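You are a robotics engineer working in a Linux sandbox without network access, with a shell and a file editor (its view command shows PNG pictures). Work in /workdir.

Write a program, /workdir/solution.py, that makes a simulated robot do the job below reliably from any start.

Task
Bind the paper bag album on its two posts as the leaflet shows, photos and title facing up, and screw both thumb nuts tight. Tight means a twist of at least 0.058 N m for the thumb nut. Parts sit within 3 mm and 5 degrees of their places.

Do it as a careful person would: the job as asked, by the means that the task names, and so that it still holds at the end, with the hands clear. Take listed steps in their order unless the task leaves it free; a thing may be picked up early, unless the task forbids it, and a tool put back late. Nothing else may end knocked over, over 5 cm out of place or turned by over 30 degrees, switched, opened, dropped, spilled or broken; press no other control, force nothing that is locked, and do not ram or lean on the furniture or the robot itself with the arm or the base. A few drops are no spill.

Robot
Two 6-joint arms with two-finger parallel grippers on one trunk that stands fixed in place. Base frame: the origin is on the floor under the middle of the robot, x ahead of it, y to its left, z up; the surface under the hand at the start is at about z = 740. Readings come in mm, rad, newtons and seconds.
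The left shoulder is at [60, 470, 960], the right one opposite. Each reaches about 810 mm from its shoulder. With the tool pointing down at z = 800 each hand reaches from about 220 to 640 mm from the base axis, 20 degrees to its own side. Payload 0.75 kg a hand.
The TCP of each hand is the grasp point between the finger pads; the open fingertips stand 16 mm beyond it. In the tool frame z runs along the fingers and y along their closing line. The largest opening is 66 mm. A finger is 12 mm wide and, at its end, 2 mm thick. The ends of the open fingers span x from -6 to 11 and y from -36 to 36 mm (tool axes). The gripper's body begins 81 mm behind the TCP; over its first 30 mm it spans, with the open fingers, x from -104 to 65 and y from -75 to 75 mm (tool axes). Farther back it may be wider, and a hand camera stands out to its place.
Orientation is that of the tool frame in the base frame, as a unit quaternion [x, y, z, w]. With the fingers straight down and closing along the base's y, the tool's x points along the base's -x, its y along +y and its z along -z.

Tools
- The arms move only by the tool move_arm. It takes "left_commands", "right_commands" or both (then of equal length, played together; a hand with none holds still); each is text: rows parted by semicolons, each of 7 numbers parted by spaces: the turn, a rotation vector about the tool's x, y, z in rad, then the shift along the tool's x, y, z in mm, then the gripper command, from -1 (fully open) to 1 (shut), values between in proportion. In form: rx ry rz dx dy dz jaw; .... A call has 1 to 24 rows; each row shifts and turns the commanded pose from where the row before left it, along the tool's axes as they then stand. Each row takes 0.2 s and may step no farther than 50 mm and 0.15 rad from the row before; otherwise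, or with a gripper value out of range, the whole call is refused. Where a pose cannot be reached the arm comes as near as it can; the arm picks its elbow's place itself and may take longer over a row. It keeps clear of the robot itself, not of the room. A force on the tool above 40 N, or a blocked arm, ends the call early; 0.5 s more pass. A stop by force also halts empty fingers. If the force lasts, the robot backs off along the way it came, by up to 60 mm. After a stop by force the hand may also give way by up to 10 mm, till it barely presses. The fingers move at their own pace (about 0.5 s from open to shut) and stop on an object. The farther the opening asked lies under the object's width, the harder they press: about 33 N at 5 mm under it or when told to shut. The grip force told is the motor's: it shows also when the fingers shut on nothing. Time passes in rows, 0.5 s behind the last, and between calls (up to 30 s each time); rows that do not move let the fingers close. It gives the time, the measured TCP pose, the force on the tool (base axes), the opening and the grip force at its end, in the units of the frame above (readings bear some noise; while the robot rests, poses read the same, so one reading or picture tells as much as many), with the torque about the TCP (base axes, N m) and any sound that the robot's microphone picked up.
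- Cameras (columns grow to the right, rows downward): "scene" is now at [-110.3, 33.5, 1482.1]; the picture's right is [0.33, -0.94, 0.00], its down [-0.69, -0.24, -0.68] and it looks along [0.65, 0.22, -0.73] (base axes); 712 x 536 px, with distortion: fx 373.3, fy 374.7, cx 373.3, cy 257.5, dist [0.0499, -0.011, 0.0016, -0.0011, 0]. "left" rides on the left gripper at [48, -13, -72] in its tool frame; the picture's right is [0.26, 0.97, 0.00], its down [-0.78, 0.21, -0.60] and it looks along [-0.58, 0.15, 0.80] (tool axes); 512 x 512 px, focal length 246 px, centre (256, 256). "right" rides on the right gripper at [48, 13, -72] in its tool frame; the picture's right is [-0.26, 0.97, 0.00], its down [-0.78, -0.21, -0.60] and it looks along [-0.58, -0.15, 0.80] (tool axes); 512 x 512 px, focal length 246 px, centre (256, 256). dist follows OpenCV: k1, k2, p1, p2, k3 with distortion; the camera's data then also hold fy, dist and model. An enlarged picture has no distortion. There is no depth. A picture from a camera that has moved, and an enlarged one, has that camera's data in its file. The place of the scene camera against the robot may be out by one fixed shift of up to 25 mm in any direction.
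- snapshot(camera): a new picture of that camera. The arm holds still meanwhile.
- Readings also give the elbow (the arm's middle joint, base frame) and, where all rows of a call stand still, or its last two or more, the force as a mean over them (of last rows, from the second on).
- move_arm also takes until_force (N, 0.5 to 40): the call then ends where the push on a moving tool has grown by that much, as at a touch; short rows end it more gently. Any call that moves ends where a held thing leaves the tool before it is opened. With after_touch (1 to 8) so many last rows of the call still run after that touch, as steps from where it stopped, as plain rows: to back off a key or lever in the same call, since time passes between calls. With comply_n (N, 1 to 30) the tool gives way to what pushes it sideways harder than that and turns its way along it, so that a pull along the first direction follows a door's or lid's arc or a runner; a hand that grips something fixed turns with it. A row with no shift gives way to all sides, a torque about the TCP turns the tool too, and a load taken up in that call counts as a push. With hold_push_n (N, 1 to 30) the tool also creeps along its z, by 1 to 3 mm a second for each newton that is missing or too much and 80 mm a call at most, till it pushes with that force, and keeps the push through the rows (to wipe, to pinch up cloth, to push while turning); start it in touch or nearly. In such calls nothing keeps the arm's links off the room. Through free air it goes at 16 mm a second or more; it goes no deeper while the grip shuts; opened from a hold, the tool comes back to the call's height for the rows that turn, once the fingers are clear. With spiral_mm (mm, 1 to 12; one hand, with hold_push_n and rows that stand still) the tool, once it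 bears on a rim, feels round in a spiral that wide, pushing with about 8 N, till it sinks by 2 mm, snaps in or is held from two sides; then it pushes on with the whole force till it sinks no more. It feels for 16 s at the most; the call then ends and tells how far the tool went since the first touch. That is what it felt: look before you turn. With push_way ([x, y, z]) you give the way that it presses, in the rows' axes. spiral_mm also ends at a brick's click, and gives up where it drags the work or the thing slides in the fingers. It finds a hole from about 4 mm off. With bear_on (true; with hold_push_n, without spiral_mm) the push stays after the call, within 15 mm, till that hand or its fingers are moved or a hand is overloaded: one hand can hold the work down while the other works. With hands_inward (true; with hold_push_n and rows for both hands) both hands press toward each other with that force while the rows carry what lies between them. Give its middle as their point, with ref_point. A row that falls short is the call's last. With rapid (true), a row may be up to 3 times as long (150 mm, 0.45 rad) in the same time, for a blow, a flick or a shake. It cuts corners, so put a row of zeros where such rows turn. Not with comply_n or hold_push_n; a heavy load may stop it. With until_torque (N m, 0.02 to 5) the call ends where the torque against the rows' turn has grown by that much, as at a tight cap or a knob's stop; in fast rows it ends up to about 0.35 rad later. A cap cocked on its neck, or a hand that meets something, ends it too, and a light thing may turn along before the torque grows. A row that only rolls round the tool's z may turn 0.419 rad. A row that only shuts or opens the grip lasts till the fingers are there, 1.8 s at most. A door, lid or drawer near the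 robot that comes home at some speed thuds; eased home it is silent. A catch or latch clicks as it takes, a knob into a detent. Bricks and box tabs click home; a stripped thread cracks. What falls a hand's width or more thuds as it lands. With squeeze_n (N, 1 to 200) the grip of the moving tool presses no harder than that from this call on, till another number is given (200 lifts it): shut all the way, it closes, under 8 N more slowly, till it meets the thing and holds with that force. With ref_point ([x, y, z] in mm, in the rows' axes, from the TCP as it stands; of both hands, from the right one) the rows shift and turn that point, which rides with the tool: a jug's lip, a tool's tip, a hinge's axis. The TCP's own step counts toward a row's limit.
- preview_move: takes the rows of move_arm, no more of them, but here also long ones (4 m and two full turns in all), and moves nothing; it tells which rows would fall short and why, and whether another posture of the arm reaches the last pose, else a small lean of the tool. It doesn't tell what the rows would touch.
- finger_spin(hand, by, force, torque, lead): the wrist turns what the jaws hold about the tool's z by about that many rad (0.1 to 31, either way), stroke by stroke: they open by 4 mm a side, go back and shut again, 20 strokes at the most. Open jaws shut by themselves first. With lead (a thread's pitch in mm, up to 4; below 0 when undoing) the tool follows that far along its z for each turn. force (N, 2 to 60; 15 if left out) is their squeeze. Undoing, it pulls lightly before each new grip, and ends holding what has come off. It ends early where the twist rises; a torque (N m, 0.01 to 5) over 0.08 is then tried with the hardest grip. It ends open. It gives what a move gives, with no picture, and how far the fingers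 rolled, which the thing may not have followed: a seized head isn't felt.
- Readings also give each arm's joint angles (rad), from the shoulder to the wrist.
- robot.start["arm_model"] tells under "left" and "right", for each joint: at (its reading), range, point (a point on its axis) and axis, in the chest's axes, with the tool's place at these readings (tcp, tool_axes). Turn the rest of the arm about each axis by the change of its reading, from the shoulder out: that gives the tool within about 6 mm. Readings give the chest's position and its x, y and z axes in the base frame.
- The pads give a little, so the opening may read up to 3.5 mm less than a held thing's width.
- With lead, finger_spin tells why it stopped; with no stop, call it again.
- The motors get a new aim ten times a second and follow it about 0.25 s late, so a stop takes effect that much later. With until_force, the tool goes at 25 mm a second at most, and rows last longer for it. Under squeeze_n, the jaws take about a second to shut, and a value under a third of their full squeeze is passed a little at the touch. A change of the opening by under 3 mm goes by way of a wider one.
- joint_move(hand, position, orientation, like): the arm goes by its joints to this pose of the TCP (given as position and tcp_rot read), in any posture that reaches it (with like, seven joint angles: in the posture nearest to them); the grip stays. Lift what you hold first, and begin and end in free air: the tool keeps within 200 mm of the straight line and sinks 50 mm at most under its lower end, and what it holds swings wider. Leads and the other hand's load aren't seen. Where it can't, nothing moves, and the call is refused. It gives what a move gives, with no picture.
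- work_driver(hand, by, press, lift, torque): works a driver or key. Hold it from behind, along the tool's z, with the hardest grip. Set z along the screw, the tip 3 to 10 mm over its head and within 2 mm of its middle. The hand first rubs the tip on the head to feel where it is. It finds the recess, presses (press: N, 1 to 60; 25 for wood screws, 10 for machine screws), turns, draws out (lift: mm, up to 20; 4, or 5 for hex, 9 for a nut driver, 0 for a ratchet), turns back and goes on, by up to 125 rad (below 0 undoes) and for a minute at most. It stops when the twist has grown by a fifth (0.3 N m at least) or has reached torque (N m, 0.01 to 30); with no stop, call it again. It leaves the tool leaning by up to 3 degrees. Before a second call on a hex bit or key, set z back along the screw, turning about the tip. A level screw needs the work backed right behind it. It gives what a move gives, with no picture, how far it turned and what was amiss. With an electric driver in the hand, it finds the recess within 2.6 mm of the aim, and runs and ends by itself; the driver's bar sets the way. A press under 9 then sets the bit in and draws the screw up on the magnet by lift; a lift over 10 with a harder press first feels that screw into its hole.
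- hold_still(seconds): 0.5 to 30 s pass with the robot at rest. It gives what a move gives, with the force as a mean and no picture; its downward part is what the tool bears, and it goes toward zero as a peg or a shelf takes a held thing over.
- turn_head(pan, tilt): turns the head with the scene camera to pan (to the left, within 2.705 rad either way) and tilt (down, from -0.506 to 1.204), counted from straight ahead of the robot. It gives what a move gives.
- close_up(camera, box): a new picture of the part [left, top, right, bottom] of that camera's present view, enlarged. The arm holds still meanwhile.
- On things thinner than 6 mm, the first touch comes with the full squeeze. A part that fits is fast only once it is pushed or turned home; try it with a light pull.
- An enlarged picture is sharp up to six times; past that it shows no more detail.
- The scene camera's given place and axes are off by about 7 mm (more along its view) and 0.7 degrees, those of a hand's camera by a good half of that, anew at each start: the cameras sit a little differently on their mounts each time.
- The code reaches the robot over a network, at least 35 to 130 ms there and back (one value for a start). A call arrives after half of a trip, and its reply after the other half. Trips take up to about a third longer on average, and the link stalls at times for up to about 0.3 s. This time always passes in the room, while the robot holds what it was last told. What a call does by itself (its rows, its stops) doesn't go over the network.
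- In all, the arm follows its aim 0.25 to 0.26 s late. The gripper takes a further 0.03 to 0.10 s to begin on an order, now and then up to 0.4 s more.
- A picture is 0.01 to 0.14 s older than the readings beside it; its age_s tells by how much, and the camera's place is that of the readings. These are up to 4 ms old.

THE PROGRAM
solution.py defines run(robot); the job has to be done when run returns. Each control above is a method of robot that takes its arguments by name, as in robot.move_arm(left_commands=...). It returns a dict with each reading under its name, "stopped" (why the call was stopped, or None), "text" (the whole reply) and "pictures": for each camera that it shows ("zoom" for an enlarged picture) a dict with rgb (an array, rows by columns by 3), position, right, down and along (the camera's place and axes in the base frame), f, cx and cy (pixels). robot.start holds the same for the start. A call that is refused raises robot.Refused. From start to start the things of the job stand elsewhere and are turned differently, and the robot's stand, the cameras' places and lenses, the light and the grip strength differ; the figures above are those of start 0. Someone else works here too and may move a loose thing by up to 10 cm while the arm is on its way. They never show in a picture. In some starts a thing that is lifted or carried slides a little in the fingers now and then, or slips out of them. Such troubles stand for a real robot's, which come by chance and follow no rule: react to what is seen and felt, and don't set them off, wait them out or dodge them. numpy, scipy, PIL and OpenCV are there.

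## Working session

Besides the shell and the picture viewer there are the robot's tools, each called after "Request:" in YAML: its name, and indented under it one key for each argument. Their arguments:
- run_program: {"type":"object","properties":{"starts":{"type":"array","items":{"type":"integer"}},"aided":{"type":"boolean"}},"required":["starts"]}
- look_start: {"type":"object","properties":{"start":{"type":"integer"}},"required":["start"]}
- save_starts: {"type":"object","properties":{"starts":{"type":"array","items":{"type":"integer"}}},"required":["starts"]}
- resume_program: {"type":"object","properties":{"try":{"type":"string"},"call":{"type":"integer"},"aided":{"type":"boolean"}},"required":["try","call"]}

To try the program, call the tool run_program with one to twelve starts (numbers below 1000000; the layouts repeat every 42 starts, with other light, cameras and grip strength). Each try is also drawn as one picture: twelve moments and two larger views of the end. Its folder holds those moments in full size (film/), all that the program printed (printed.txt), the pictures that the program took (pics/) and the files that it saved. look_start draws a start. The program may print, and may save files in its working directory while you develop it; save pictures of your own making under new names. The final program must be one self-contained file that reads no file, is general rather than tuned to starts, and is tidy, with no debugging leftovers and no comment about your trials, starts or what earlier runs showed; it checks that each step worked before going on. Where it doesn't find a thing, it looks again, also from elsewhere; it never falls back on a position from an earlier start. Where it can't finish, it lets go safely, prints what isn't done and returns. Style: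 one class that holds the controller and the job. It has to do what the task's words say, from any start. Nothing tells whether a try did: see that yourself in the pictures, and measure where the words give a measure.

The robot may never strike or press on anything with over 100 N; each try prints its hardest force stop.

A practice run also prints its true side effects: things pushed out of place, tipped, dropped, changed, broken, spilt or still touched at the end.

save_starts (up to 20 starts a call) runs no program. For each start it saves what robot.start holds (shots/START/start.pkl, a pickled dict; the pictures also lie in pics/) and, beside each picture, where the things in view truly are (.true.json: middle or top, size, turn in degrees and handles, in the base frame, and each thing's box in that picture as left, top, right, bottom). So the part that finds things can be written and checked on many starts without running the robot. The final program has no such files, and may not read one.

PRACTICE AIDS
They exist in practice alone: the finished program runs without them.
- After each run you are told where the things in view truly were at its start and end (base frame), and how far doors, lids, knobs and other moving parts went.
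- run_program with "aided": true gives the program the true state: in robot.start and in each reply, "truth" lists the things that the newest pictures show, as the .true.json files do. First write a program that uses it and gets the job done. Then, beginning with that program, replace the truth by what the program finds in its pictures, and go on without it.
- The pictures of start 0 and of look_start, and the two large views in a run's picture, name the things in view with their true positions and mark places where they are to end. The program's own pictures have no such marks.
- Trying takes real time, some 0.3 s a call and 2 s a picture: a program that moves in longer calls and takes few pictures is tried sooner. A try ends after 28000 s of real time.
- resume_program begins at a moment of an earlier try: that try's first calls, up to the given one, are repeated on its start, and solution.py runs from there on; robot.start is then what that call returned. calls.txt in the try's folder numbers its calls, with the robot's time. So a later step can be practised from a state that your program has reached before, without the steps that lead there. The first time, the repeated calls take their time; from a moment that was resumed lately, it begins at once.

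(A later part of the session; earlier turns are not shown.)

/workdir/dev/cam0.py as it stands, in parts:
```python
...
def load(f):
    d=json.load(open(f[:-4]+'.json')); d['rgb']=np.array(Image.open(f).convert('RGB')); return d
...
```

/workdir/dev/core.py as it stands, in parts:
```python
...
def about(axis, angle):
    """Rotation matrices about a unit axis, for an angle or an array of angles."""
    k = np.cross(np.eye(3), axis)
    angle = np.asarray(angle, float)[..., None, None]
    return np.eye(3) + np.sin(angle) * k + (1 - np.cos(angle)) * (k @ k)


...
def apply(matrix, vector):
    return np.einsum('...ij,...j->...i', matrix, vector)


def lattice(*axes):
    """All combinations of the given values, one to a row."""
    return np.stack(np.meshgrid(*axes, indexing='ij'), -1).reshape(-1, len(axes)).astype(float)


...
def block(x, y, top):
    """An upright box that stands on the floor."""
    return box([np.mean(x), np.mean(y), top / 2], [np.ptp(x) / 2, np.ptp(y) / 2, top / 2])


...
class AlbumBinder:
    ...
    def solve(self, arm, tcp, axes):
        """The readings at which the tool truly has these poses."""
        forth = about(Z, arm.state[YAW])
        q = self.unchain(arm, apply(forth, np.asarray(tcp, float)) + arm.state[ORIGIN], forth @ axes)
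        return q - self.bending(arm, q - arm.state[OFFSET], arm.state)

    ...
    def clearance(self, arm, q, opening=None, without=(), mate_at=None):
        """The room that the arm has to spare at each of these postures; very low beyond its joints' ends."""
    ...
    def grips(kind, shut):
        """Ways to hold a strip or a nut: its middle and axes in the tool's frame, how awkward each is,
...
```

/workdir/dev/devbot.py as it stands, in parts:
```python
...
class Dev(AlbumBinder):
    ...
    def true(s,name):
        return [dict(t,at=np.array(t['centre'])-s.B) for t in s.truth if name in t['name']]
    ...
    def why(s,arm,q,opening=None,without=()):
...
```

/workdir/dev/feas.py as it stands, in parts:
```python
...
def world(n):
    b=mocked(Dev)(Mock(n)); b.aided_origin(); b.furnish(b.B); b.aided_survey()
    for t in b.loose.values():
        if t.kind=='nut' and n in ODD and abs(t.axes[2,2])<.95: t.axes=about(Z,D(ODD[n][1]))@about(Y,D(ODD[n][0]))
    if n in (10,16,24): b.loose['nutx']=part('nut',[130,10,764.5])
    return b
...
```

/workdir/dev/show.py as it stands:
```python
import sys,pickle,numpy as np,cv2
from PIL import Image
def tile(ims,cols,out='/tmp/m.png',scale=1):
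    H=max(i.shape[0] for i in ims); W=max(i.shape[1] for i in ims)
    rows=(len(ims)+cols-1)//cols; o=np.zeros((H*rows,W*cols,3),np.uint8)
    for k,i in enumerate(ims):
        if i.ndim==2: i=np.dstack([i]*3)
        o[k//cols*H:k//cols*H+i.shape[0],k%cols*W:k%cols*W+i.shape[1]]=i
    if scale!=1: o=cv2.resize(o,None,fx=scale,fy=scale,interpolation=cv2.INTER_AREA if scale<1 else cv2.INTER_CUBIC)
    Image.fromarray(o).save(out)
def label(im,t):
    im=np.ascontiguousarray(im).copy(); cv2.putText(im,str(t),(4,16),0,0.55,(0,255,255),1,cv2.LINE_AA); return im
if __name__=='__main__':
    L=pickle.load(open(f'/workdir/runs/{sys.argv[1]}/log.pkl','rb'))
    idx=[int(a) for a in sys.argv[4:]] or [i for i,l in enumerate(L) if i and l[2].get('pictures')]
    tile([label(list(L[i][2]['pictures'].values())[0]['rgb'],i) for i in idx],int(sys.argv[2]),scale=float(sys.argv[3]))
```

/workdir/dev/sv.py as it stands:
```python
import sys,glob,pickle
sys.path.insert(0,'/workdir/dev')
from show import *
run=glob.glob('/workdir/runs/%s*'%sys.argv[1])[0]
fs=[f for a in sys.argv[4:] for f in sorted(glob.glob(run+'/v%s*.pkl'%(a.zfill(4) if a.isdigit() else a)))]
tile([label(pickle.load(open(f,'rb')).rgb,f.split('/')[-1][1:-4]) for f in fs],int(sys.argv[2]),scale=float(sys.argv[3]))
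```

View /tmp/m.png

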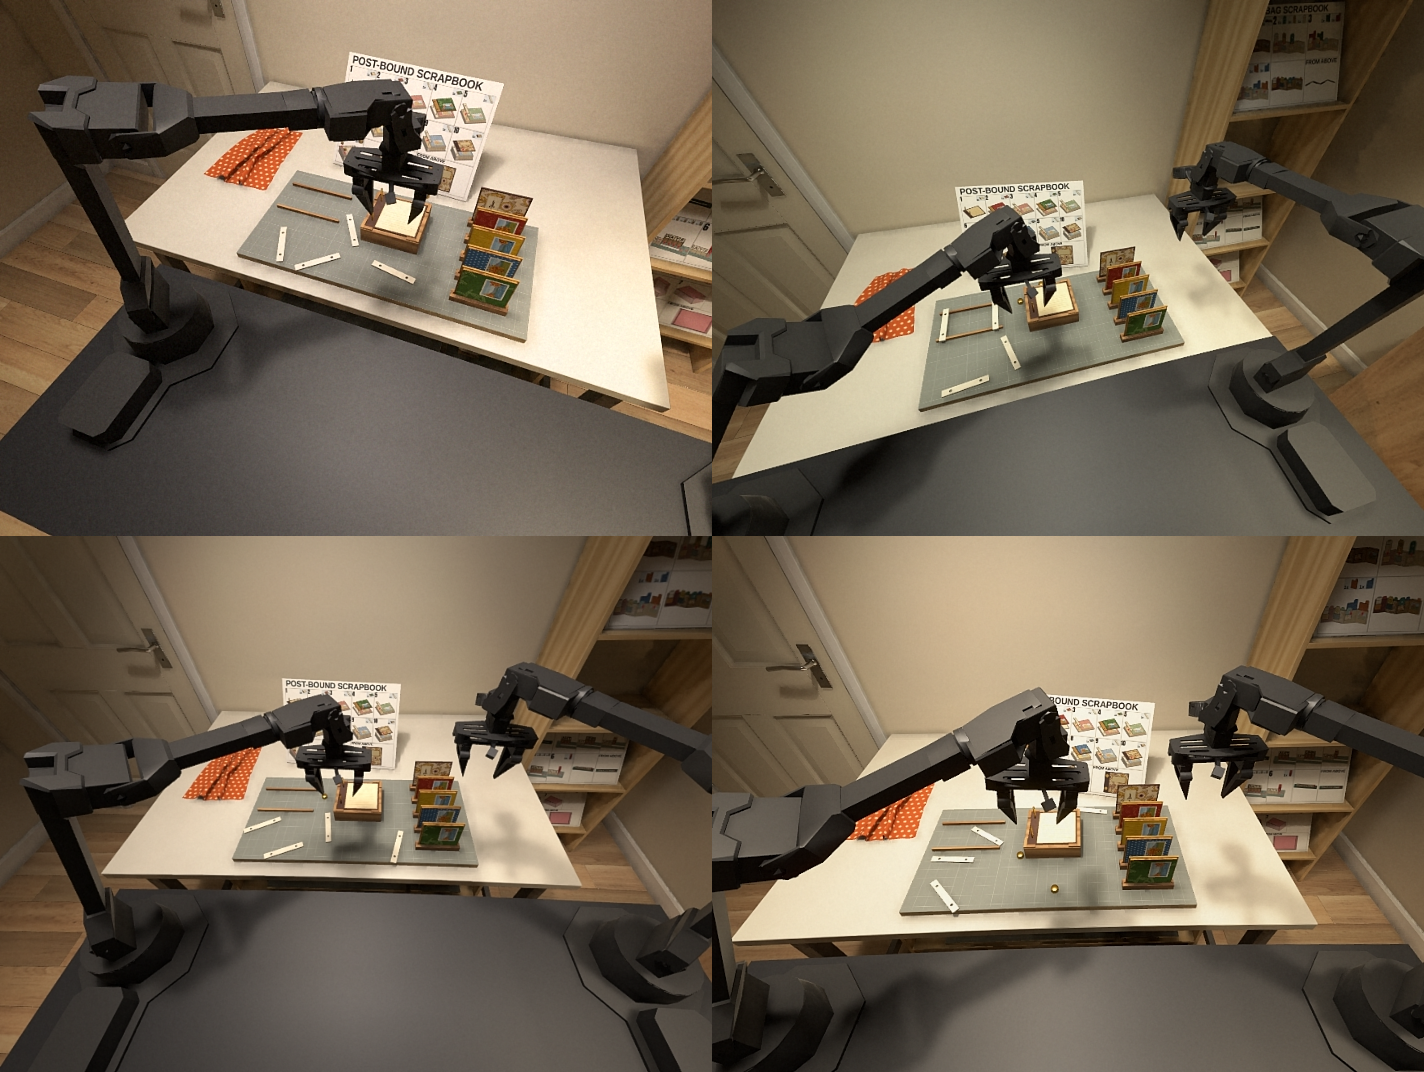

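```bash
cd /workdir; cat > /tmp/w2.py <<'E'
import sys; sys.path.insert(0,'/workdir/dev')
from feas import *
def best(b,name,label):
    t=b.loose[name]
    if t.kind=='nut':
        L=lattice(np.radians(np.arange(-70,50,5)),np.radians(np.arange(0,360,5)))
        R=about(Z,L[:,1])@about(X,np.pi)@about(Y,L[:,0]); tcp=t.middle-R@np.array([3.5,0,12.5]); op=25
        tag=np.degrees(L)
    else:
        g=b.grips('strip',False); R=np.concatenate([t.axes@about(Z,a)@g.axes.transpose(0,2,1) for a in (0,np.pi)]); tcp=t.middle-apply(R,np.tile(g.middle,(2,1))); op=30
        tag=np.tile(np.c_[np.degrees(np.arctan2(-g.axes[:,0,2],-g.axes[:,2,2])),g.skew,g.middle[:,0]],(2,1))
    for arm in b.arms:
        q=b.solve(arm,tcp+1.5*Z,R); m=np.minimum(q-JOINT_LOW,JOINT_HIGH-q)
        ok=(m>[.1,.05,.1,.1,.1,.1]).all(1)
        if not ok.any(): print(label,arm.name,'out of reach'); continue
        c=b.clearance(arm,q,op,[name],mate_at=PARKED); c[~ok]=-1e3
        for i in np.argsort(-c)[:1].tolist()+np.argsort(-c)[5:6].tolist():
            print(label,arm.name,tag[i],'z',R[i][:,2],'clear %.1f'%c[i],'elbow margin %.2f'%m[i,2],{k:v for k,v in b.why(arm,q[i],op,[name]).items() if v<8 and k!='mate'})
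for n,name in ((3,'nut4'),(17,'nut5'),(16,'nutx'),(27,'strip1')):
    b=world(n); best(b,name,'%d early'%n)
    for i in range(5): del b.things['sheet%d'%i]
    best(b,name,'%d norack'%n)
    b.top=843; b.things['stack']=block((-18,98),(-64,64),b.top+3)
    best(b,name,'%d late'%n)
E
python3 /tmp/w2.py; grep -h -i -A12 '"name": "[^"]*nut' shots/16/pics/*.true.json | head -40; grep -i nut runs/024_start16/*.txt | head; grep -i nut runs/024_start10/*.txt | head
```

```text
3 early left [-40. 130.] z [ 0.41 -0.49 -0.77] clear -7.5 elbow margin 0.49 {'table': 3.1, 'board': 1.3, 'nest': -6.3, 'leaflet0': -6.3, 'leaflet1': -7.5, 'leaflet2': 1.5}
3 early left [-45. 120.] z [ 0.35 -0.61 -0.71] clear -12.5 elbow margin 0.47 {'table': 3.0, 'board': -0.6, 'nest': -12.5, 'leaflet0': -6.7, 'leaflet1': -11.5, 'leaflet2': -7.9}
3 early right out of reach
3 norack left [-40. 130.] z [ 0.41 -0.49 -0.77] clear -7.5 elbow margin 0.49 {'table': 3.1, 'board': 1.3, 'nest': -6.3, 'leaflet0': -6.3, 'leaflet1': -7.5, 'leaflet2': 1.5}
3 norack left [-45. 120.] z [ 0.35 -0.61 -0.71] clear -12.5 elbow margin 0.47 {'table': 3.0, 'board': -0.6, 'nest': -12.5, 'leaflet0': -6.7, 'leaflet1': -11.5, 'leaflet2': -7.9}
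3 norack right out of reach
3 late left [-35. 130.] z [ 0.37 -0.44 -0.82] clear -12.4 elbow margin 0.36 {'table': 3.1, 'board': 3.1, 'nest': -2.2, 'leaflet0': -6.3, 'leaflet1': -10.4, 'leaflet2': -3.4, 'stack': -12.4}
3 late left [-35. 155.] z [ 0.52 -0.24 -0.82] clear -16.2 elbow margin 0.46 {'table': 3.1, 'board': 5.1, 'nest': -13.4, 'leaflet0': -0.5, 'leaflet1': 4.8, 'stack': -16.2}
3 late right out of reach
17 early left [-45. 125.] z [ 0.41 -0.58 -0.71] clear -19.7 elbow margin 0.37 {'board': 3.0, 'nest': -19.7, 'post1': -1.0}
17 early left [-60. 115.] z [ 0.37 -0.78 -0.5 ] clear -21.1 elbow margin 0.55 {'board': -6.2, 'nest': -21.1, 'post1': -2.4, 'rail1': 2.1, 'nut4': 0.5}
17 early right [-20. 190.] z [ 0.34  0.06 -0.94] clear 1.0 elbow margin 0.23 {'board': 3.5, 'nest': 1.0}
17 early right [-25. 185.] z [ 0.42  0.04 -0.91] clear -2.5 elbow margin 0.36 {'board': 3.3, 'nest': -2.5}
17 norack left [-45. 125.] z [ 0.41 -0.58 -0.71] clear -19.7 elbow margin 0.37 {'board': 3.0, 'nest': -19.7, 'post1': -1.0}
17 norack left [-60. 115.] z [ 0.37 -0.78 -0.5 ] clear -21.1 elbow margin 0.55 {'board': -6.2, 'nest': -21.1, 'post1': -2.4, 'rail1': 2.1, 'nut4': 0.5}
17 norack right [-20. 190.] z [ 0.34  0.06 -0.94] clear 1.0 elbow margin 0.23 {'board': 3.5, 'nest': 1.0}
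17 norack right [-25. 185.] z [ 0.42  0.04 -0.91] clear -2.5 elbow margin 0.36 {'board': 3.3, 'nest': -2.5}
17 late left [-65. 115.] z [ 0.38 -0.82 -0.42] clear -20.3 elbow margin 0.60 {'table': 2.7, 'board': -15.3, 'nest': -20.3, 'post1': 1.8, 'rail1': 2.3, 'stack': -19.0, 'nut4': -4.7}
17 late left [ 45. 305.] z [ 0.41 -0.58 -0.71] clear -27.7 elbow margin 0.42 {'board': -3.9, 'nest': -26.8, 'post1': 0.3, 'stack': -27.7, 'strip0': -3.1}
17 late right [-25. 260.] z [ 0.07  0.42 -0.91] clear -7.6 elbow margin 0.29 {'board': 3.3, 'nest': -6.0, 'stack': -7.6}
17 late right [-30. 270.] z [ 0.    0.5  -0.87] clear -12.3 elbow margin 0.25 {'board': 3.2, 'nest': -4.8, 'stack': -12.3}
16 early left [-20. 165.] z [ 0.33 -0.09 -0.94] clear -7.3 elbow margin 0.22 {'board': 3.5, 'nest': -7.3, 'post1': -3.1}
16 early left [-25. 165.] z [ 0.41 -0.11 -0.91] clear -9.8 elbow margin 0.42 {'board': 3.3, 'nest': -9.8, 'post1': -1.6}
16 early right out of reach
16 norack left [-20. 165.] z [ 0.33 -0.09 -0.94] clear -7.3 elbow margin 0.22 {'board': 3.5, 'nest': -7.3, 'post1': -3.1}
16 norack left [-25. 165.] z [ 0.41 -0.11 -0.91] clear -9.8 elbow margin 0.42 {'board': 3.3, 'nest': -9.8, 'post1': -1.6}
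16 norack right out of reach
16 late left [-35.  95.] z [ 0.05 -0.57 -0.82] clear -15.8 elbow margin 0.30 {'board': 3.1, 'nest': -15.8, 'post1': -0.8, 'stack': -12.5}
16 late left [ 30. 280.] z [ 0.09 -0.49 -0.87] clear -18.2 elbow margin 0.33 {'board': 3.2, 'nest': -18.2, 'post1': -5.0, 'stack': -15.2}
16 late right out of reach
27 early left [ 48.    -0.6  -22.56] z [ 0.32 -0.67 -0.67] clear -23.9 elbow margin 0.41 {'board': 1.5, 'nest': -23.9, 'post1': -7.4}
27 early left [-39.     0.6   -4.32] z [-0.43 -0.46 -0.78] clear -1000.0 elbow margin -0.23 {}
27 early right [ 32.     0.9  -21.88] z [ 0.46  0.26 -0.85] clear -6.7 elbow margin 0.52 {'board': 1.5, 'sheet3': -6.7, 'slot4': 1.4, 'sheet4': -6.4}
27 early right [-39.     0.9    3.37] z [ 0.55  0.31 -0.78] clear -8.3 elbow margin 0.42 {'board': 1.5, 'nest': 1.3, 'slot2': -7.5, 'sheet2': -8.3, 'sheet3': -8.2, 'sheet4': -5.0}
27 norack left [ 48.    -0.6  -22.56] z [ 0.32 -0.67 -0.67] clear -23.9 elbow margin 0.41 {'board': 1.5, 'nest': -23.9, 'post1': -7.4}
27 norack left [-39.     0.6   -4.32] z [-0.43 -0.46 -0.78] clear -1000.0 elbow margin -0.23 {}
27 norack right [ 32.     0.3  -25.74] z [ 0.23  0.48 -0.85] clear 1.5 elbow margin 0.29 {'board': 1.5}
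27 norack right [ 40.     0.3  -22.69] z [ 0.28  0.58 -0.77] clear 1.5 elbow margin 0.51 {'board': 1.5}
27 late left [ 48.    -0.6  -22.56] z [ 0.32 -0.67 -0.67] clear -34.9 elbow margin 0.41 {'board': 1.5, 'nest': -23.9, 'post1': -7.4, 'stack': -34.9}
27 late left [-39.     0.6   -4.32] z [-0.43 -0.46 -0.78] clear -1000.0 elbow margin -0.23 {}
27 late right [ 32.     0.3  -25.74] z [ 0.23  0.48 -0.85] clear 1.5 elbow margin 0.29 {'board': 1.5}
27 late right [ 40.     0.3  -22.69] z [ 0.28  0.58 -0.77] clear 1.5 elbow margin 0.51 {'board': 1.5}
{"time_s": 0.0, "things": [{"name": "paper bag page", "centre": [521.0, -155.0, 819.0], "size": [122.0, 110.0, 8.0], "yaw": -180.0, "tilt": 91, "foot_top_z": [758.0, 880.0]}, {"name": "spacer strip", "centre": [350.0, -41.0, 760.0], "size": [16.0, 110.0, 4.0], "yaw": 77.0, "tilt": 0, "foot_top_z": [758.0, 762.0], "box": [105, 35, 137, 149]}, {"name": "paper bag page", "centre": [347.0, -155.0, 819.0], "size": [122.0, 110.0, 8.0], "yaw": -180.0, "tilt": 91, "foot_top_z": [758.0, 880.0], "box": [0, 66, 53, 90]}, {"name": "spacer strip", "centre": [416.0, 372.0, 760.0], "size": [16.0, 110.0, 4.0], "yaw": 27.0, "tilt": 0, "foot_top_z": [758.0, 762.0], "box": [372, 209, 451, 234]}, {"name": "paper bag page", "centre": [463.0, -155.0, 819.0], "size": [122.0, 110.0, 8.0], "yaw": -180.0, "tilt": 91, "foot_top_z": [758.0, 880.0], "box": [0, 174, 76, 204]}, {"name": "spacer strip", "centre": [328.0, 285.0, 760.0], "size": [16.0, 110.0, 4.0], "yaw": 23.0, "tilt": 0, "foot_top_z": [758.0, 762.0], "box": [347, 134, 441, 164]}, {"name": "paper bag page", "centre": [405.0, -155.0, 819.0], "size": [122.0, 110.0, 8.0], "yaw": -180.0, "tilt": 91, "foot_top_z": [758.0, 880.0], "box": [0, 126, 66, 171]}, {"name": "spacer strip", "centre": [413.0, 170.0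, 760.0], "size": [16.0, 110.0, 4.0], "yaw": -81.0, "tilt": 0, "foot_top_z": [758.0, 762.0], "box": [274, 150, 297, 227]}, {"name": "floral front cover", "centre": [582.0, -155.0, 822.0], "size": [128.0, 116.0, 4.0], "yaw": -19.0, "tilt": 90, "foot_top_z": [758.0, 886.0], "box": [0, 294, 54, 314]}, {"name": "thumb nut", "centre": [536.0, 199.0, 765.0], "size": [18.0, 18.0, 13.0], "yaw": -84.0, "tilt": 0, "foot_top_z": [758.0, 771.0], "box": [274, 257, 285, 270]}, {"name": "post-bound back cover", "centre": [505.0, 80.0, 826.0], "size": [128.0, 116.0, 47.0], "yaw": -90.0, "tilt": 0, "foot_top_z": [803.0, 850.0], "box": [161, 209, 261, 298]}, {"name": "binding project board", "centre": [465.0, 80.0, 774.0], "size": [690.0, 330.0, 68.0], "yaw": -90.0, "tilt": 0, "foot_top_z": [740.0, 808.0], "box": [0, 6, 499, 309]}]}
--
{"time_s": 0.0, "things": [{"name": "paper bag page", "centre": [521.0, -155.0, 819.0], "size": [122.0, 110.0, 8.0], "yaw": -180.0, "tilt": 91, "foot_top_z": [758.0, 880.0], "box": [277, 225, 360, 281]}, {"name": "spacer strip", "centre": [350.0, -41.0, 760.0], "size": [16.0, 110.0, 4.0], "yaw": 77.0, "tilt": 0, "foot_top_z": [758.0, 762.0], "box": [357, 18, 389, 131]}, {"name": "paper bag page", "centre": [347.0, -155.0, 819.0], "size": [122.0, 110.0, 8.0], "yaw": -180.0, "tilt": 91, "foot_top_z": [758.0, 880.0], "box": [238, 91, 360, 142]}, {"name": "spacer strip", "centre": [416.0, 372.0, 760.0], "size": [16.0, 110.0, 4.0], "yaw": 27.0, "tilt": 0, "foot_top_z": [758.0, 762.0]}, {"name": "paper bag page", "centre": [463.0, -155.0, 819.0], "size": [122.0, 110.0, 8.0], "yaw": -180.0, "tilt": 91, "foot_top_z": [758.0, 880.0], "box": [266, 186, 345, 245]}, {"name": "spacer strip", "centre": [328.0, 285.0, 760.0], "size": [16.0, 110.0, 4.0], "yaw": 23.0, "tilt":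 0, "foot_top_z": [758.0, 762.0]}, {"name": "paper bag page", "centre": [405.0, -155.0, 819.0], "size": [122.0, 110.0, 8.0], "yaw": -180.0, "tilt": 91, "foot_top_z": [758.0, 880.0], "box": [255, 144, 364, 200]}, {"name": "spacer strip", "centre": [413.0, 170.0, 760.0], "size": [16.0, 110.0, 4.0], "yaw": -81.0, "tilt": 0, "foot_top_z": [758.0, 762.0]}, {"name": "floral front cover", "centre": [582.0, -155.0, 822.0], "size": [128.0, 116.0, 4.0], "yaw": -19.0, "tilt": 90, "foot_top_z": [758.0, 886.0], "box": [285, 262, 376, 315]}, {"name": "thumb nut", "centre": [536.0, 199.0, 765.0], "size": [18.0, 18.0, 13.0], "yaw": -84.0, "tilt": 0, "foot_top_z": [758.0, 771.0]}, {"name": "post-bound back cover", "centre": [505.0, 80.0, 826.0], "size": [128.0, 116.0, 47.0], "yaw": -90.0, "tilt": 0, "foot_top_z": [803.0, 850.0], "box": [431, 129, 512, 215]}, {"name": "binding project board", "centre": [465.0, 80.0, 774.0], "size": [690.0, 330.0, 68.0], "yaw": -90.0, "tilt": 0, "foot_top_z": [740.0, 808.0], "box": [187, 0, 512, 287]}]}
--
{"time_s": 0.0, "things": [{"name": "paper bag page", "centre": [521.0, -155.0, 819.0], "size": [122.0, 110.0, 8.0], "yaw": -180.0, "tilt": 91, "foot_top_z": [758.0, 880.0], "box": [414, 240, 455, 263]}, {"name": "spacer strip", "centre": [350.0, -41.0, 760.0], "size": [16.0, 110.0, 4.0], "yaw": 77.0, "tilt": 0, "foot_top_z": [758.0, 762.0], "box": [390, 295, 404, 328]}, {"name": "paper bag page", "centre": [347.0, -155.0, 819.0], "size": [122.0, 110.0, 8.0], "yaw": -180.0, "tilt": 91, "foot_top_z": [758.0, 880.0], "box": [418, 286, 465, 309]}, {"name": "spacer strip", "centre": [416.0, 372.0, 760.0], "size": [16.0, 110.0, 4.0], "yaw": 27.0, "tilt": 0, "foot_top_z": [758.0, 762.0], "box": [243, 280, 281, 298]}, {"name": "paper bag page", "centre": [463.0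, -155.0, 819.0], "size": [122.0, 110.0, 8.0], "yaw": -180.0, "tilt": 91, "foot_top_z": [758.0, 880.0], "box": [415, 253, 458, 277]}, {"name": "spacer strip", "centre": [328.0, 285.0, 760.0], "size": [16.0, 110.0, 4.0], "yaw": 23.0, "tilt": 0, "foot_top_z": [758.0, 762.0], "box": [264, 306, 304, 324]}, {"name": "paper bag page", "centre": [405.0, -155.0, 819.0], "size": [122.0, 110.0, 8.0], "yaw": -180.0, "tilt": 91, "foot_top_z": [758.0, 880.0], "box": [417, 269, 461, 292]}, {"name": "spacer strip", "centre": [413.0, 170.0, 760.0], "size": [16.0, 110.0, 4.0], "yaw": -81.0, "tilt": 0, "foot_top_z": [758.0, 762.0], "box": [325, 277, 331, 307]}, {"name": "floral front cover", "centre": [582.0, -155.0, 822.0], "size": [128.0, 116.0, 4.0], "yaw": -19.0, "tilt": 90, "foot_top_z": [758.0, 886.0], "box": [412, 225, 453, 250]}, {"name": "thumb nut", "centre": [536.0, 199.0, 765.0], "size": [18.0, 18.0, 13.0], "yaw": -84.0, "tilt": 0, "foot_top_z": [758.0, 771.0], "box": [322, 258, 327, 263]}, {"name": "post-bound back cover", "centre": [505.0, 80.0, 826.0], "size": [128.0, 116.0, 47.0], "yaw": -90.0, "tilt": 0, "foot_top_z": [803.0, 850.0], "box": [336, 241, 379, 274]}, {"name": "binding project board", "centre": [465.0, 80.0, 774.0], "size": [690.0, 330.0, 68.0], "yaw": -90.0, "tilt": 0, "foot_top_z": [740.0, 808.0], "box": [232, 241, 479, 332]}]}
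runs/024_start16/out.txt:25 nut [ 71.  119.  764.5]
runs/024_start10/out.txt:24 nut [-126.   196.   764.5]
```

```bash
cd /workdir; ls runs/024_start16 | tr '\n' ' '; echo; for s in 16 24 10; do python3 - <<E
import pickle,numpy as np
L=pickle.load(open('/workdir/runs/024_start$s/log.pkl','rb'))
seen={}
for n,c,k,r,_ in L:
    for t in r.get('truth') or []:
        if 'board' in t['name']: B=np.r_[t['centre'][:2],0]
        if 'nut' in t['name']: seen[tuple(t['centre'])]=(n,t['tilt'])
print($s,[((np.array(c)-B).tolist(),v) for c,v in seen.items()])
E
done
```

```text
calls.txt ck_end.pkl film film.png log.pkl out.txt pics printed.txt solution.py v0005_wide.pkl v0006_tile.pkl v0007_tile.pkl v0008_tile.pkl v0010_rightz.pkl v0011_right.pkl v0013_right.pkl v0016_leftz.pkl v0017_left.pkl v0019_left.pkl v0022_left.pkl v0025_left.pkl v0026_leftz.pkl 
16 [([71.0, 119.0, 765.0], (26, 0)), ([129.0, 15.0, 765.0], (25, 0))]
10 [([-126.0, 196.0, 765.0], (25, 0)), ([131.0, 11.0, 765.0], (24, 0))]Traceback (most recent call last):
  File "<stdin>", line 2, in <module>
FileNotFoundError: [Errno 2] No such file or directory: '/workdir/runs/024_start24/log.pkl'
```

```bash
cd /workdir; python3 dev/sv.py 024_start16 3 1 25 22 7 && cp /tmp/m.png /tmp/m1.png; ls runs/024_start3 | tr '\n' ' '; python3 - <<'E'
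import json,glob
for n in (24,16,10):
    S=set()
    for f in glob.glob(f'/workdir/shots/{n}/pics/*.true.json'):
        for t in json.load(open(f))['things']:
            if 'nut' in t['name'] or 'board' in t['name']: S.add((t['name'],tuple(t['centre'])))
    print(n,S)
E
```

```text
calls.txt ck_end.pkl film film.png log.pkl out.txt pics printed.txt solution.py v0005_wide.pkl v0006_tile.pkl v0007_tile.pkl v0008_tile.pkl v0010_rightz.pkl v0011_right.pkl v0013_right.pkl v0016_leftz.pkl v0017_left.pkl v0019_left.pkl v0021_left.pkl v0024_left.pkl v0025_leftz.pkl v0028_left.pkl v0029_leftz.pkl 24 {('thumb nut', (480.0, 191.0, 765.0)), ('binding project board', (465.0, 80.0, 774.0))}
16 {('binding project board', (465.0, 80.0, 774.0)), ('thumb nut', (536.0, 199.0, 765.0))}
10 {('thumb nut', (289.0, 326.0, 765.0)), ('binding project board', (415.0, 130.0, 774.0))}
```

Request:
look_start:
  start: 24

```text
t: 0.0
left_position: [344.1, 82.0, 1009.7]
left_tcp_rot: [0.0, 1.0, 0.006, -0.005]
left_ft_force: [-0.1, -0.6, 0.0]
left_ft_torque: [-0.01, -0.01, -0.01]
left_grip_width: 65.9
left_gripper_force: 0.1
left_joint angles: [0.939, 0.45, 0.0, 1.103, 0.002, 1.604, 0.935]
left_elbow: [169.0, 322.1, 1204.0]
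right_position: [371.6, -253.8, 1044.3]
right_tcp_rot: [-0.002, 1.0, -0.003, -0.004]
right_ft_force: [0.1, 1.0, -0.5]
right_ft_torque: [-0.04, 0.0, 0.03]
right_grip_width: 65.9
right_gripper_force: 0.2
right_joint angles: [0.606, 0.073, 0.0, 1.532, 0.0, 1.546, 0.602]
right_elbow: [127.0, -422.9, 1255.0]
chest position: [-0.1, 0.0, 960.1]
chest axes: [[1.0, 0.0004, 0.0], [-0.0004, 1.0, 0.0], [0.0, 0.0, 1.0]]
head pan, tilt: [0.328, 1.072]
pictures: runs/032_start24/pics/000_scene.png, runs/032_start24/pics/000_right.png, runs/032_start24/pics/000_left.png
```

View /tmp/m1.png

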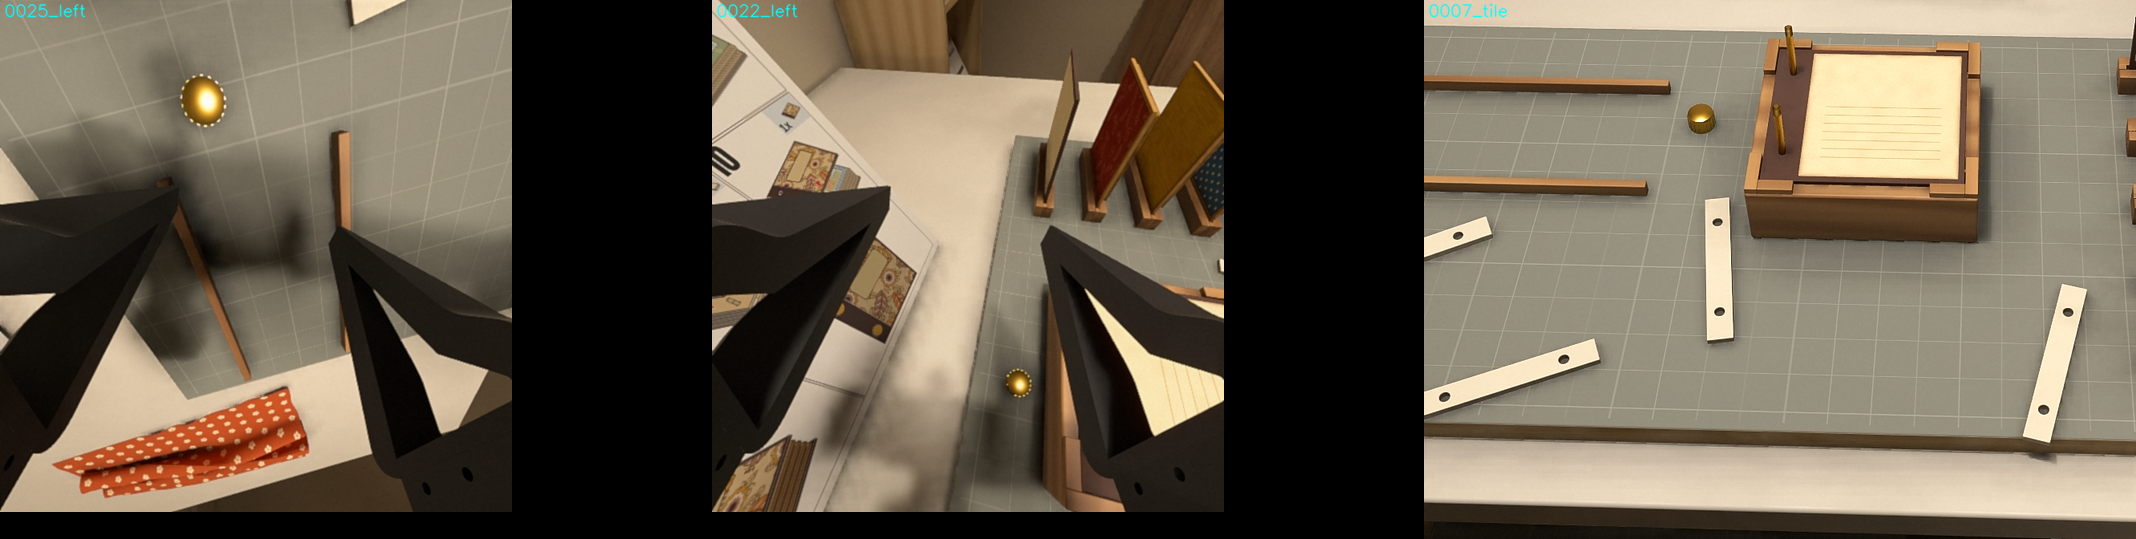

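View /workdir/runs/032_start24/pics/000_scene.png

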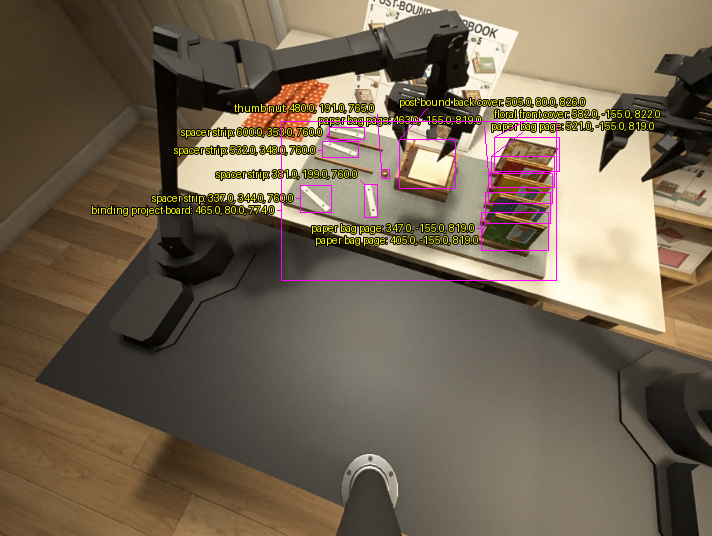

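```bash
cd /workdir; cat > /tmp/w2.py <<'E'
import sys; sys.path.insert(0,'/workdir/dev')
from feas import *
def best(b,name,label,rolls):
    t=b.loose[name]
    L=lattice(np.radians(np.arange(-55,40,5)),np.radians(np.arange(0,360,10)),rolls)
    A=about(Y,-L[:,0])@about(X,np.pi)@about(X,L[:,2]); R=about(Z,L[:,1])@A.transpose(0,2,1)
    mid=np.array([3.5,0,16])+A[...,2]*np.maximum(6-14*abs(np.sin(L[:,2:]))-3.5*abs(np.sin(L[:,:1])),-9).clip(None,3.5); tcp=t.middle-apply(R,mid); op=24
    tag=np.degrees(L)
    for arm in b.arms:
        q=b.solve(arm,tcp+1.5*Z,R); m=np.minimum(q-JOINT_LOW,JOINT_HIGH-q)
        q2=b.solve(arm,tcp+35*Z,R); m=np.minimum(m,np.minimum(q2-JOINT_LOW,JOINT_HIGH-q2))
        ok=(m>[.1,.05,.1,.1,.1,.1]).all(1)
        if not ok.any(): continue
        c=b.clearance(arm,q,op,[name,'board','table'],mate_at=PARKED); c[b.clearance(arm,q,op,[k for k in [*b.things,*b.loose] if k not in('board','table')],mate_at=PARKED)<0]=-99; c[~ok]=-1e3
        for i in np.argsort(-c)[:1].tolist()+np.argsort(-c)[3:4].tolist():
            print(label,arm.name,tag[i].round(),'clear %.1f'%c[i],'elbow %.2f'%m[i,2],{k:v for k,v in b.why(arm,q[i],op,[name]).items() if v<8 and k!='mate'})
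for n,name in ((3,'nut4'),(17,'nut5'),(16,'nutx')):
  for rolls in ([0],[-.2,.2],[-.38,.38]):
    b=world(n)
    if n==16: b.loose[name].middle[:2]=129,15
    best(b,name,'%d early'%n,rolls)
    for i in range(5): del b.things['sheet%d'%i]
    b.top=843; b.things['stack']=block((-18,98),(-64,64),b.top+3)
    best(b,name,'%d late'%n,rolls)
E
python3 /tmp/w2.py | cut -c1-190; python3 dev/sv.py 024_start3 3 1 7 21 24
```

```text
3 early left [-30. 150.   0.] clear -6.8 elbow 0.32 {'table': 2.7, 'board': 5.1, 'nest': -6.8, 'leaflet0': -1.2, 'leaflet1': -0.7}
3 early left [-35. 140.   0.] clear -14.1 elbow 0.46 {'table': 2.5, 'board': 2.4, 'nest': -14.1, 'leaflet0': -3.1, 'leaflet1': -2.9}
3 late left [-30. 150.   0.] clear -10.4 elbow 0.32 {'table': 2.7, 'board': 5.1, 'nest': -6.8, 'leaflet0': -1.2, 'leaflet1': -0.7, 'stack': -10.4}
3 late left [-35. 150.   0.] clear -15.1 elbow 0.48 {'table': 2.5, 'board': 2.8, 'nest': -14.1, 'leaflet0': 0.2, 'leaflet1': 3.5, 'stack': -15.1}
3 early left [-30. 160. -11.] clear -7.1 elbow 0.36 {'table': 2.0, 'nest': -7.1, 'leaflet0': -0.3, 'leaflet1': 0.4, 'leaflet3': 0.9}
3 early left [-30. 180. -11.] clear -8.4 elbow 0.37 {'table': 2.0, 'nest': -8.4, 'leaflet0': 7.0}
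3 late left [-35. 150. -11.] clear -9.2 elbow 0.46 {'table': 2.0, 'nest': -8.3, 'leaflet0': -1.4, 'leaflet1': -3.2, 'leaflet3': 7.7, 'stack': -9.2}
3 late left [-30. 140.  11.] clear -11.0 elbow 0.37 {'table': 2.0, 'board': 0.6, 'nest': -8.1, 'leaflet0': -1.3, 'leaflet1': 1.0, 'stack': -11.0}
3 early left [-25. 180. -22.] clear -4.7 elbow 0.40 {'table': 2.1, 'nest': -4.7, 'leaflet0': 6.8, 'leaflet2': 7.7, 'leaflet3': 2.6}
3 early left [-20. 200. -22.] clear -8.8 elbow 0.30 {'table': 2.1, 'board': 6.3, 'nest': -8.8, 'leaflet0': 2.4, 'leaflet1': 5.5, 'leaflet3': 5.6}
3 late left [-25. 180. -22.] clear -7.3 elbow 0.40 {'table': 2.1, 'nest': -4.7, 'leaflet0': 6.8, 'leaflet2': 7.7, 'leaflet3': 2.6, 'stack': -7.3}
3 late left [-25. 170. -22.] clear -9.9 elbow 0.32 {'table': 2.1, 'nest': -4.7, 'leaflet0': 2.0, 'leaflet1': 0.9, 'leaflet2': 7.0, 'leaflet3': -9.9, 'stack': -4.6}
17 early left [-45. 130.   0.] clear -20.8 elbow 0.41 {'board': 2.0, 'nest': -20.8, 'post1': 2.8, 'nut4': 7.8}
17 early left [-50. 150.   0.] clear -25.7 elbow 0.45 {'board': 2.0, 'nest': -25.7, 'post0': 6.2, 'post1': -0.8}
17 early right [-20. 190.   0.] clear 0.8 elbow 0.22 {'board': 3.3, 'nest': 0.8}
17 early right [-25. 190.   0.] clear -2.9 elbow 0.41 {'board': 3.0, 'nest': -2.9, 'post1': 4.1}
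17 late left [-50. 120.   0.] clear -25.7 elbow 0.48 {'board': 2.0, 'nest': -25.7, 'post1': -3.9, 'stack': -22.2, 'nut4': 5.3}
17 late left [-50. 150.   0.] clear -39.1 elbow 0.45 {'board': 2.0, 'nest': -25.7, 'post0': 6.2, 'post1': -0.8, 'stack': -39.1}
17 late right [-25. 260.   0.] clear -7.9 elbow 0.29 {'board': 3.0, 'nest': -5.8, 'stack': -7.9}
17 late right [-25. 250.   0.] clear -12.5 elbow 0.41 {'board': 3.0, 'nest': -9.5, 'stack': -12.5}
17 early left [-45. 130. -11.] clear -13.9 elbow 0.38 {'board': 2.0, 'nest': -13.9, 'post1': -3.9}
17 early left [-55. 120. -11.] clear -20.3 elbow 0.49 {'board': 0.1, 'nest': -20.3, 'post1': 4.9, 'rail1': 2.5, 'nut4': 4.9}
17 early right [-15. 190.  11.] clear 6.9 elbow 0.30 {'board': 2.0, 'nest': 6.9}
17 early right [-15. 180.  11.] clear 1.8 elbow 0.31 {'board': 2.0, 'nest': 1.8}
17 late left [-45. 130. -11.] clear -19.5 elbow 0.38 {'board': 2.0, 'nest': -13.9, 'post1': -3.9, 'stack': -19.5}
17 late left [-45. 140. -11.] clear -30.1 elbow 0.44 {'board': 2.0, 'nest': -13.9, 'post1': 0.7, 'stack': -30.1, 'nut4': 7.3}
17 late right [ 10.   0. -11.] clear -3.1 elbow 0.19 {'board': 2.0, 'nest': -3.1, 'stack': -3.1}
17 late right [-35. 250.  11.] clear -7.6 elbow 0.46 {'board': 2.0, 'nest': -4.7, 'stack': -7.6}
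17 early left [-50. 130. -22.] clear -9.8 elbow 0.46 {'board': 2.2, 'nest': -9.8, 'post1': -3.1, 'nut4': 3.4}
17 early left [-40. 160. -22.] clear -14.0 elbow 0.41 {'board': 2.2, 'nest': -14.0, 'post1': -2.3}
17 early right [-10. 190.  22.] clear 8.5 elbow 0.31 {'board': 2.0}
17 early right [-15. 210.  22.] clear 6.2 elbow 0.24 {'board': 2.1, 'leaflet3': 6.2}
17 late left [-50. 130. -22.] clear -16.0 elbow 0.46 {'board': 2.2, 'nest': -9.8, 'post1': -3.1, 'stack': -16.0, 'nut4': 3.4}
17 late left [-45. 100.  22.] clear -25.8 elbow 0.47 {'board': 2.2, 'nest': -14.8, 'post1': -0.5, 'stack': -25.8}
17 late right [  5.   0. -22.] clear -0.7 elbow 0.31 {'board': 2.0, 'nest': 1.2, 'stack': -0.7}
17 late right [-45. 250.  22.] clear -3.3 elbow 0.52 {'board': 2.2, 'nest': -2.5, 'leaflet1': -2.7, 'stack': -3.3}
16 early left [-20. 170.   0.] clear -7.5 elbow 0.24 {'board': 3.3, 'nest': -7.5, 'post1': -1.8}
16 early left [-20. 160.   0.] clear -10.9 elbow 0.30 {'board': 3.3, 'nest': -10.9, 'post1': -0.2}
16 late left [-30. 100.   0.] clear -15.5 elbow 0.33 {'board': 2.7, 'nest': -15.5, 'post1': -3.3, 'stack': -14.3}
16 late left [-55. 100.   0.] clear -17.9 elbow 0.67 {'board': 1.9, 'nest': -17.9, 'post1': 1.2, 'rail1': 4.5, 'stack': -17.6, 'nut4': 3.9}
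16 early left [-15. 170. -11.] clear -2.9 elbow 0.26 {'board': 2.0, 'nest': -2.9, 'post1': 3.6}
16 early left [-15. 160. -11.] clear -5.6 elbow 0.20 {'board': 2.0, 'nest': -5.6, 'post1': -1.3}
16 late left [-15. 160. -11.] clear -14.1 elbow 0.20 {'board': 2.0, 'nest': -5.6, 'post1': -1.3, 'stack': -14.1}
16 late left [-45. 110. -11.] clear -16.6 elbow 0.57 {'board': 2.0, 'nest': -16.6, 'post1': 0.2, 'stack': -15.9}
16 early left [-10. 170. -22.] clear 0.1 elbow 0.22 {'board': 2.0, 'nest': 0.1, 'post1': 2.9}
16 early left [-15. 180. -22.] clear -3.7 elbow 0.51 {'board': 2.1, 'nest': -3.7, 'post1': 1.9}
16 late left [-15. 160. -22.] clear -10.1 elbow 0.30 {'board': 2.1, 'nest': -2.2, 'post1': 4.1, 'stack': -10.1}
16 late left [ 5.  0. 22.] clear -12.3 elbow 0.22 {'board': 2.0, 'nest': -6.5, 'post0': 5.7, 'post1': 3.8, 'stack': -12.3}
```

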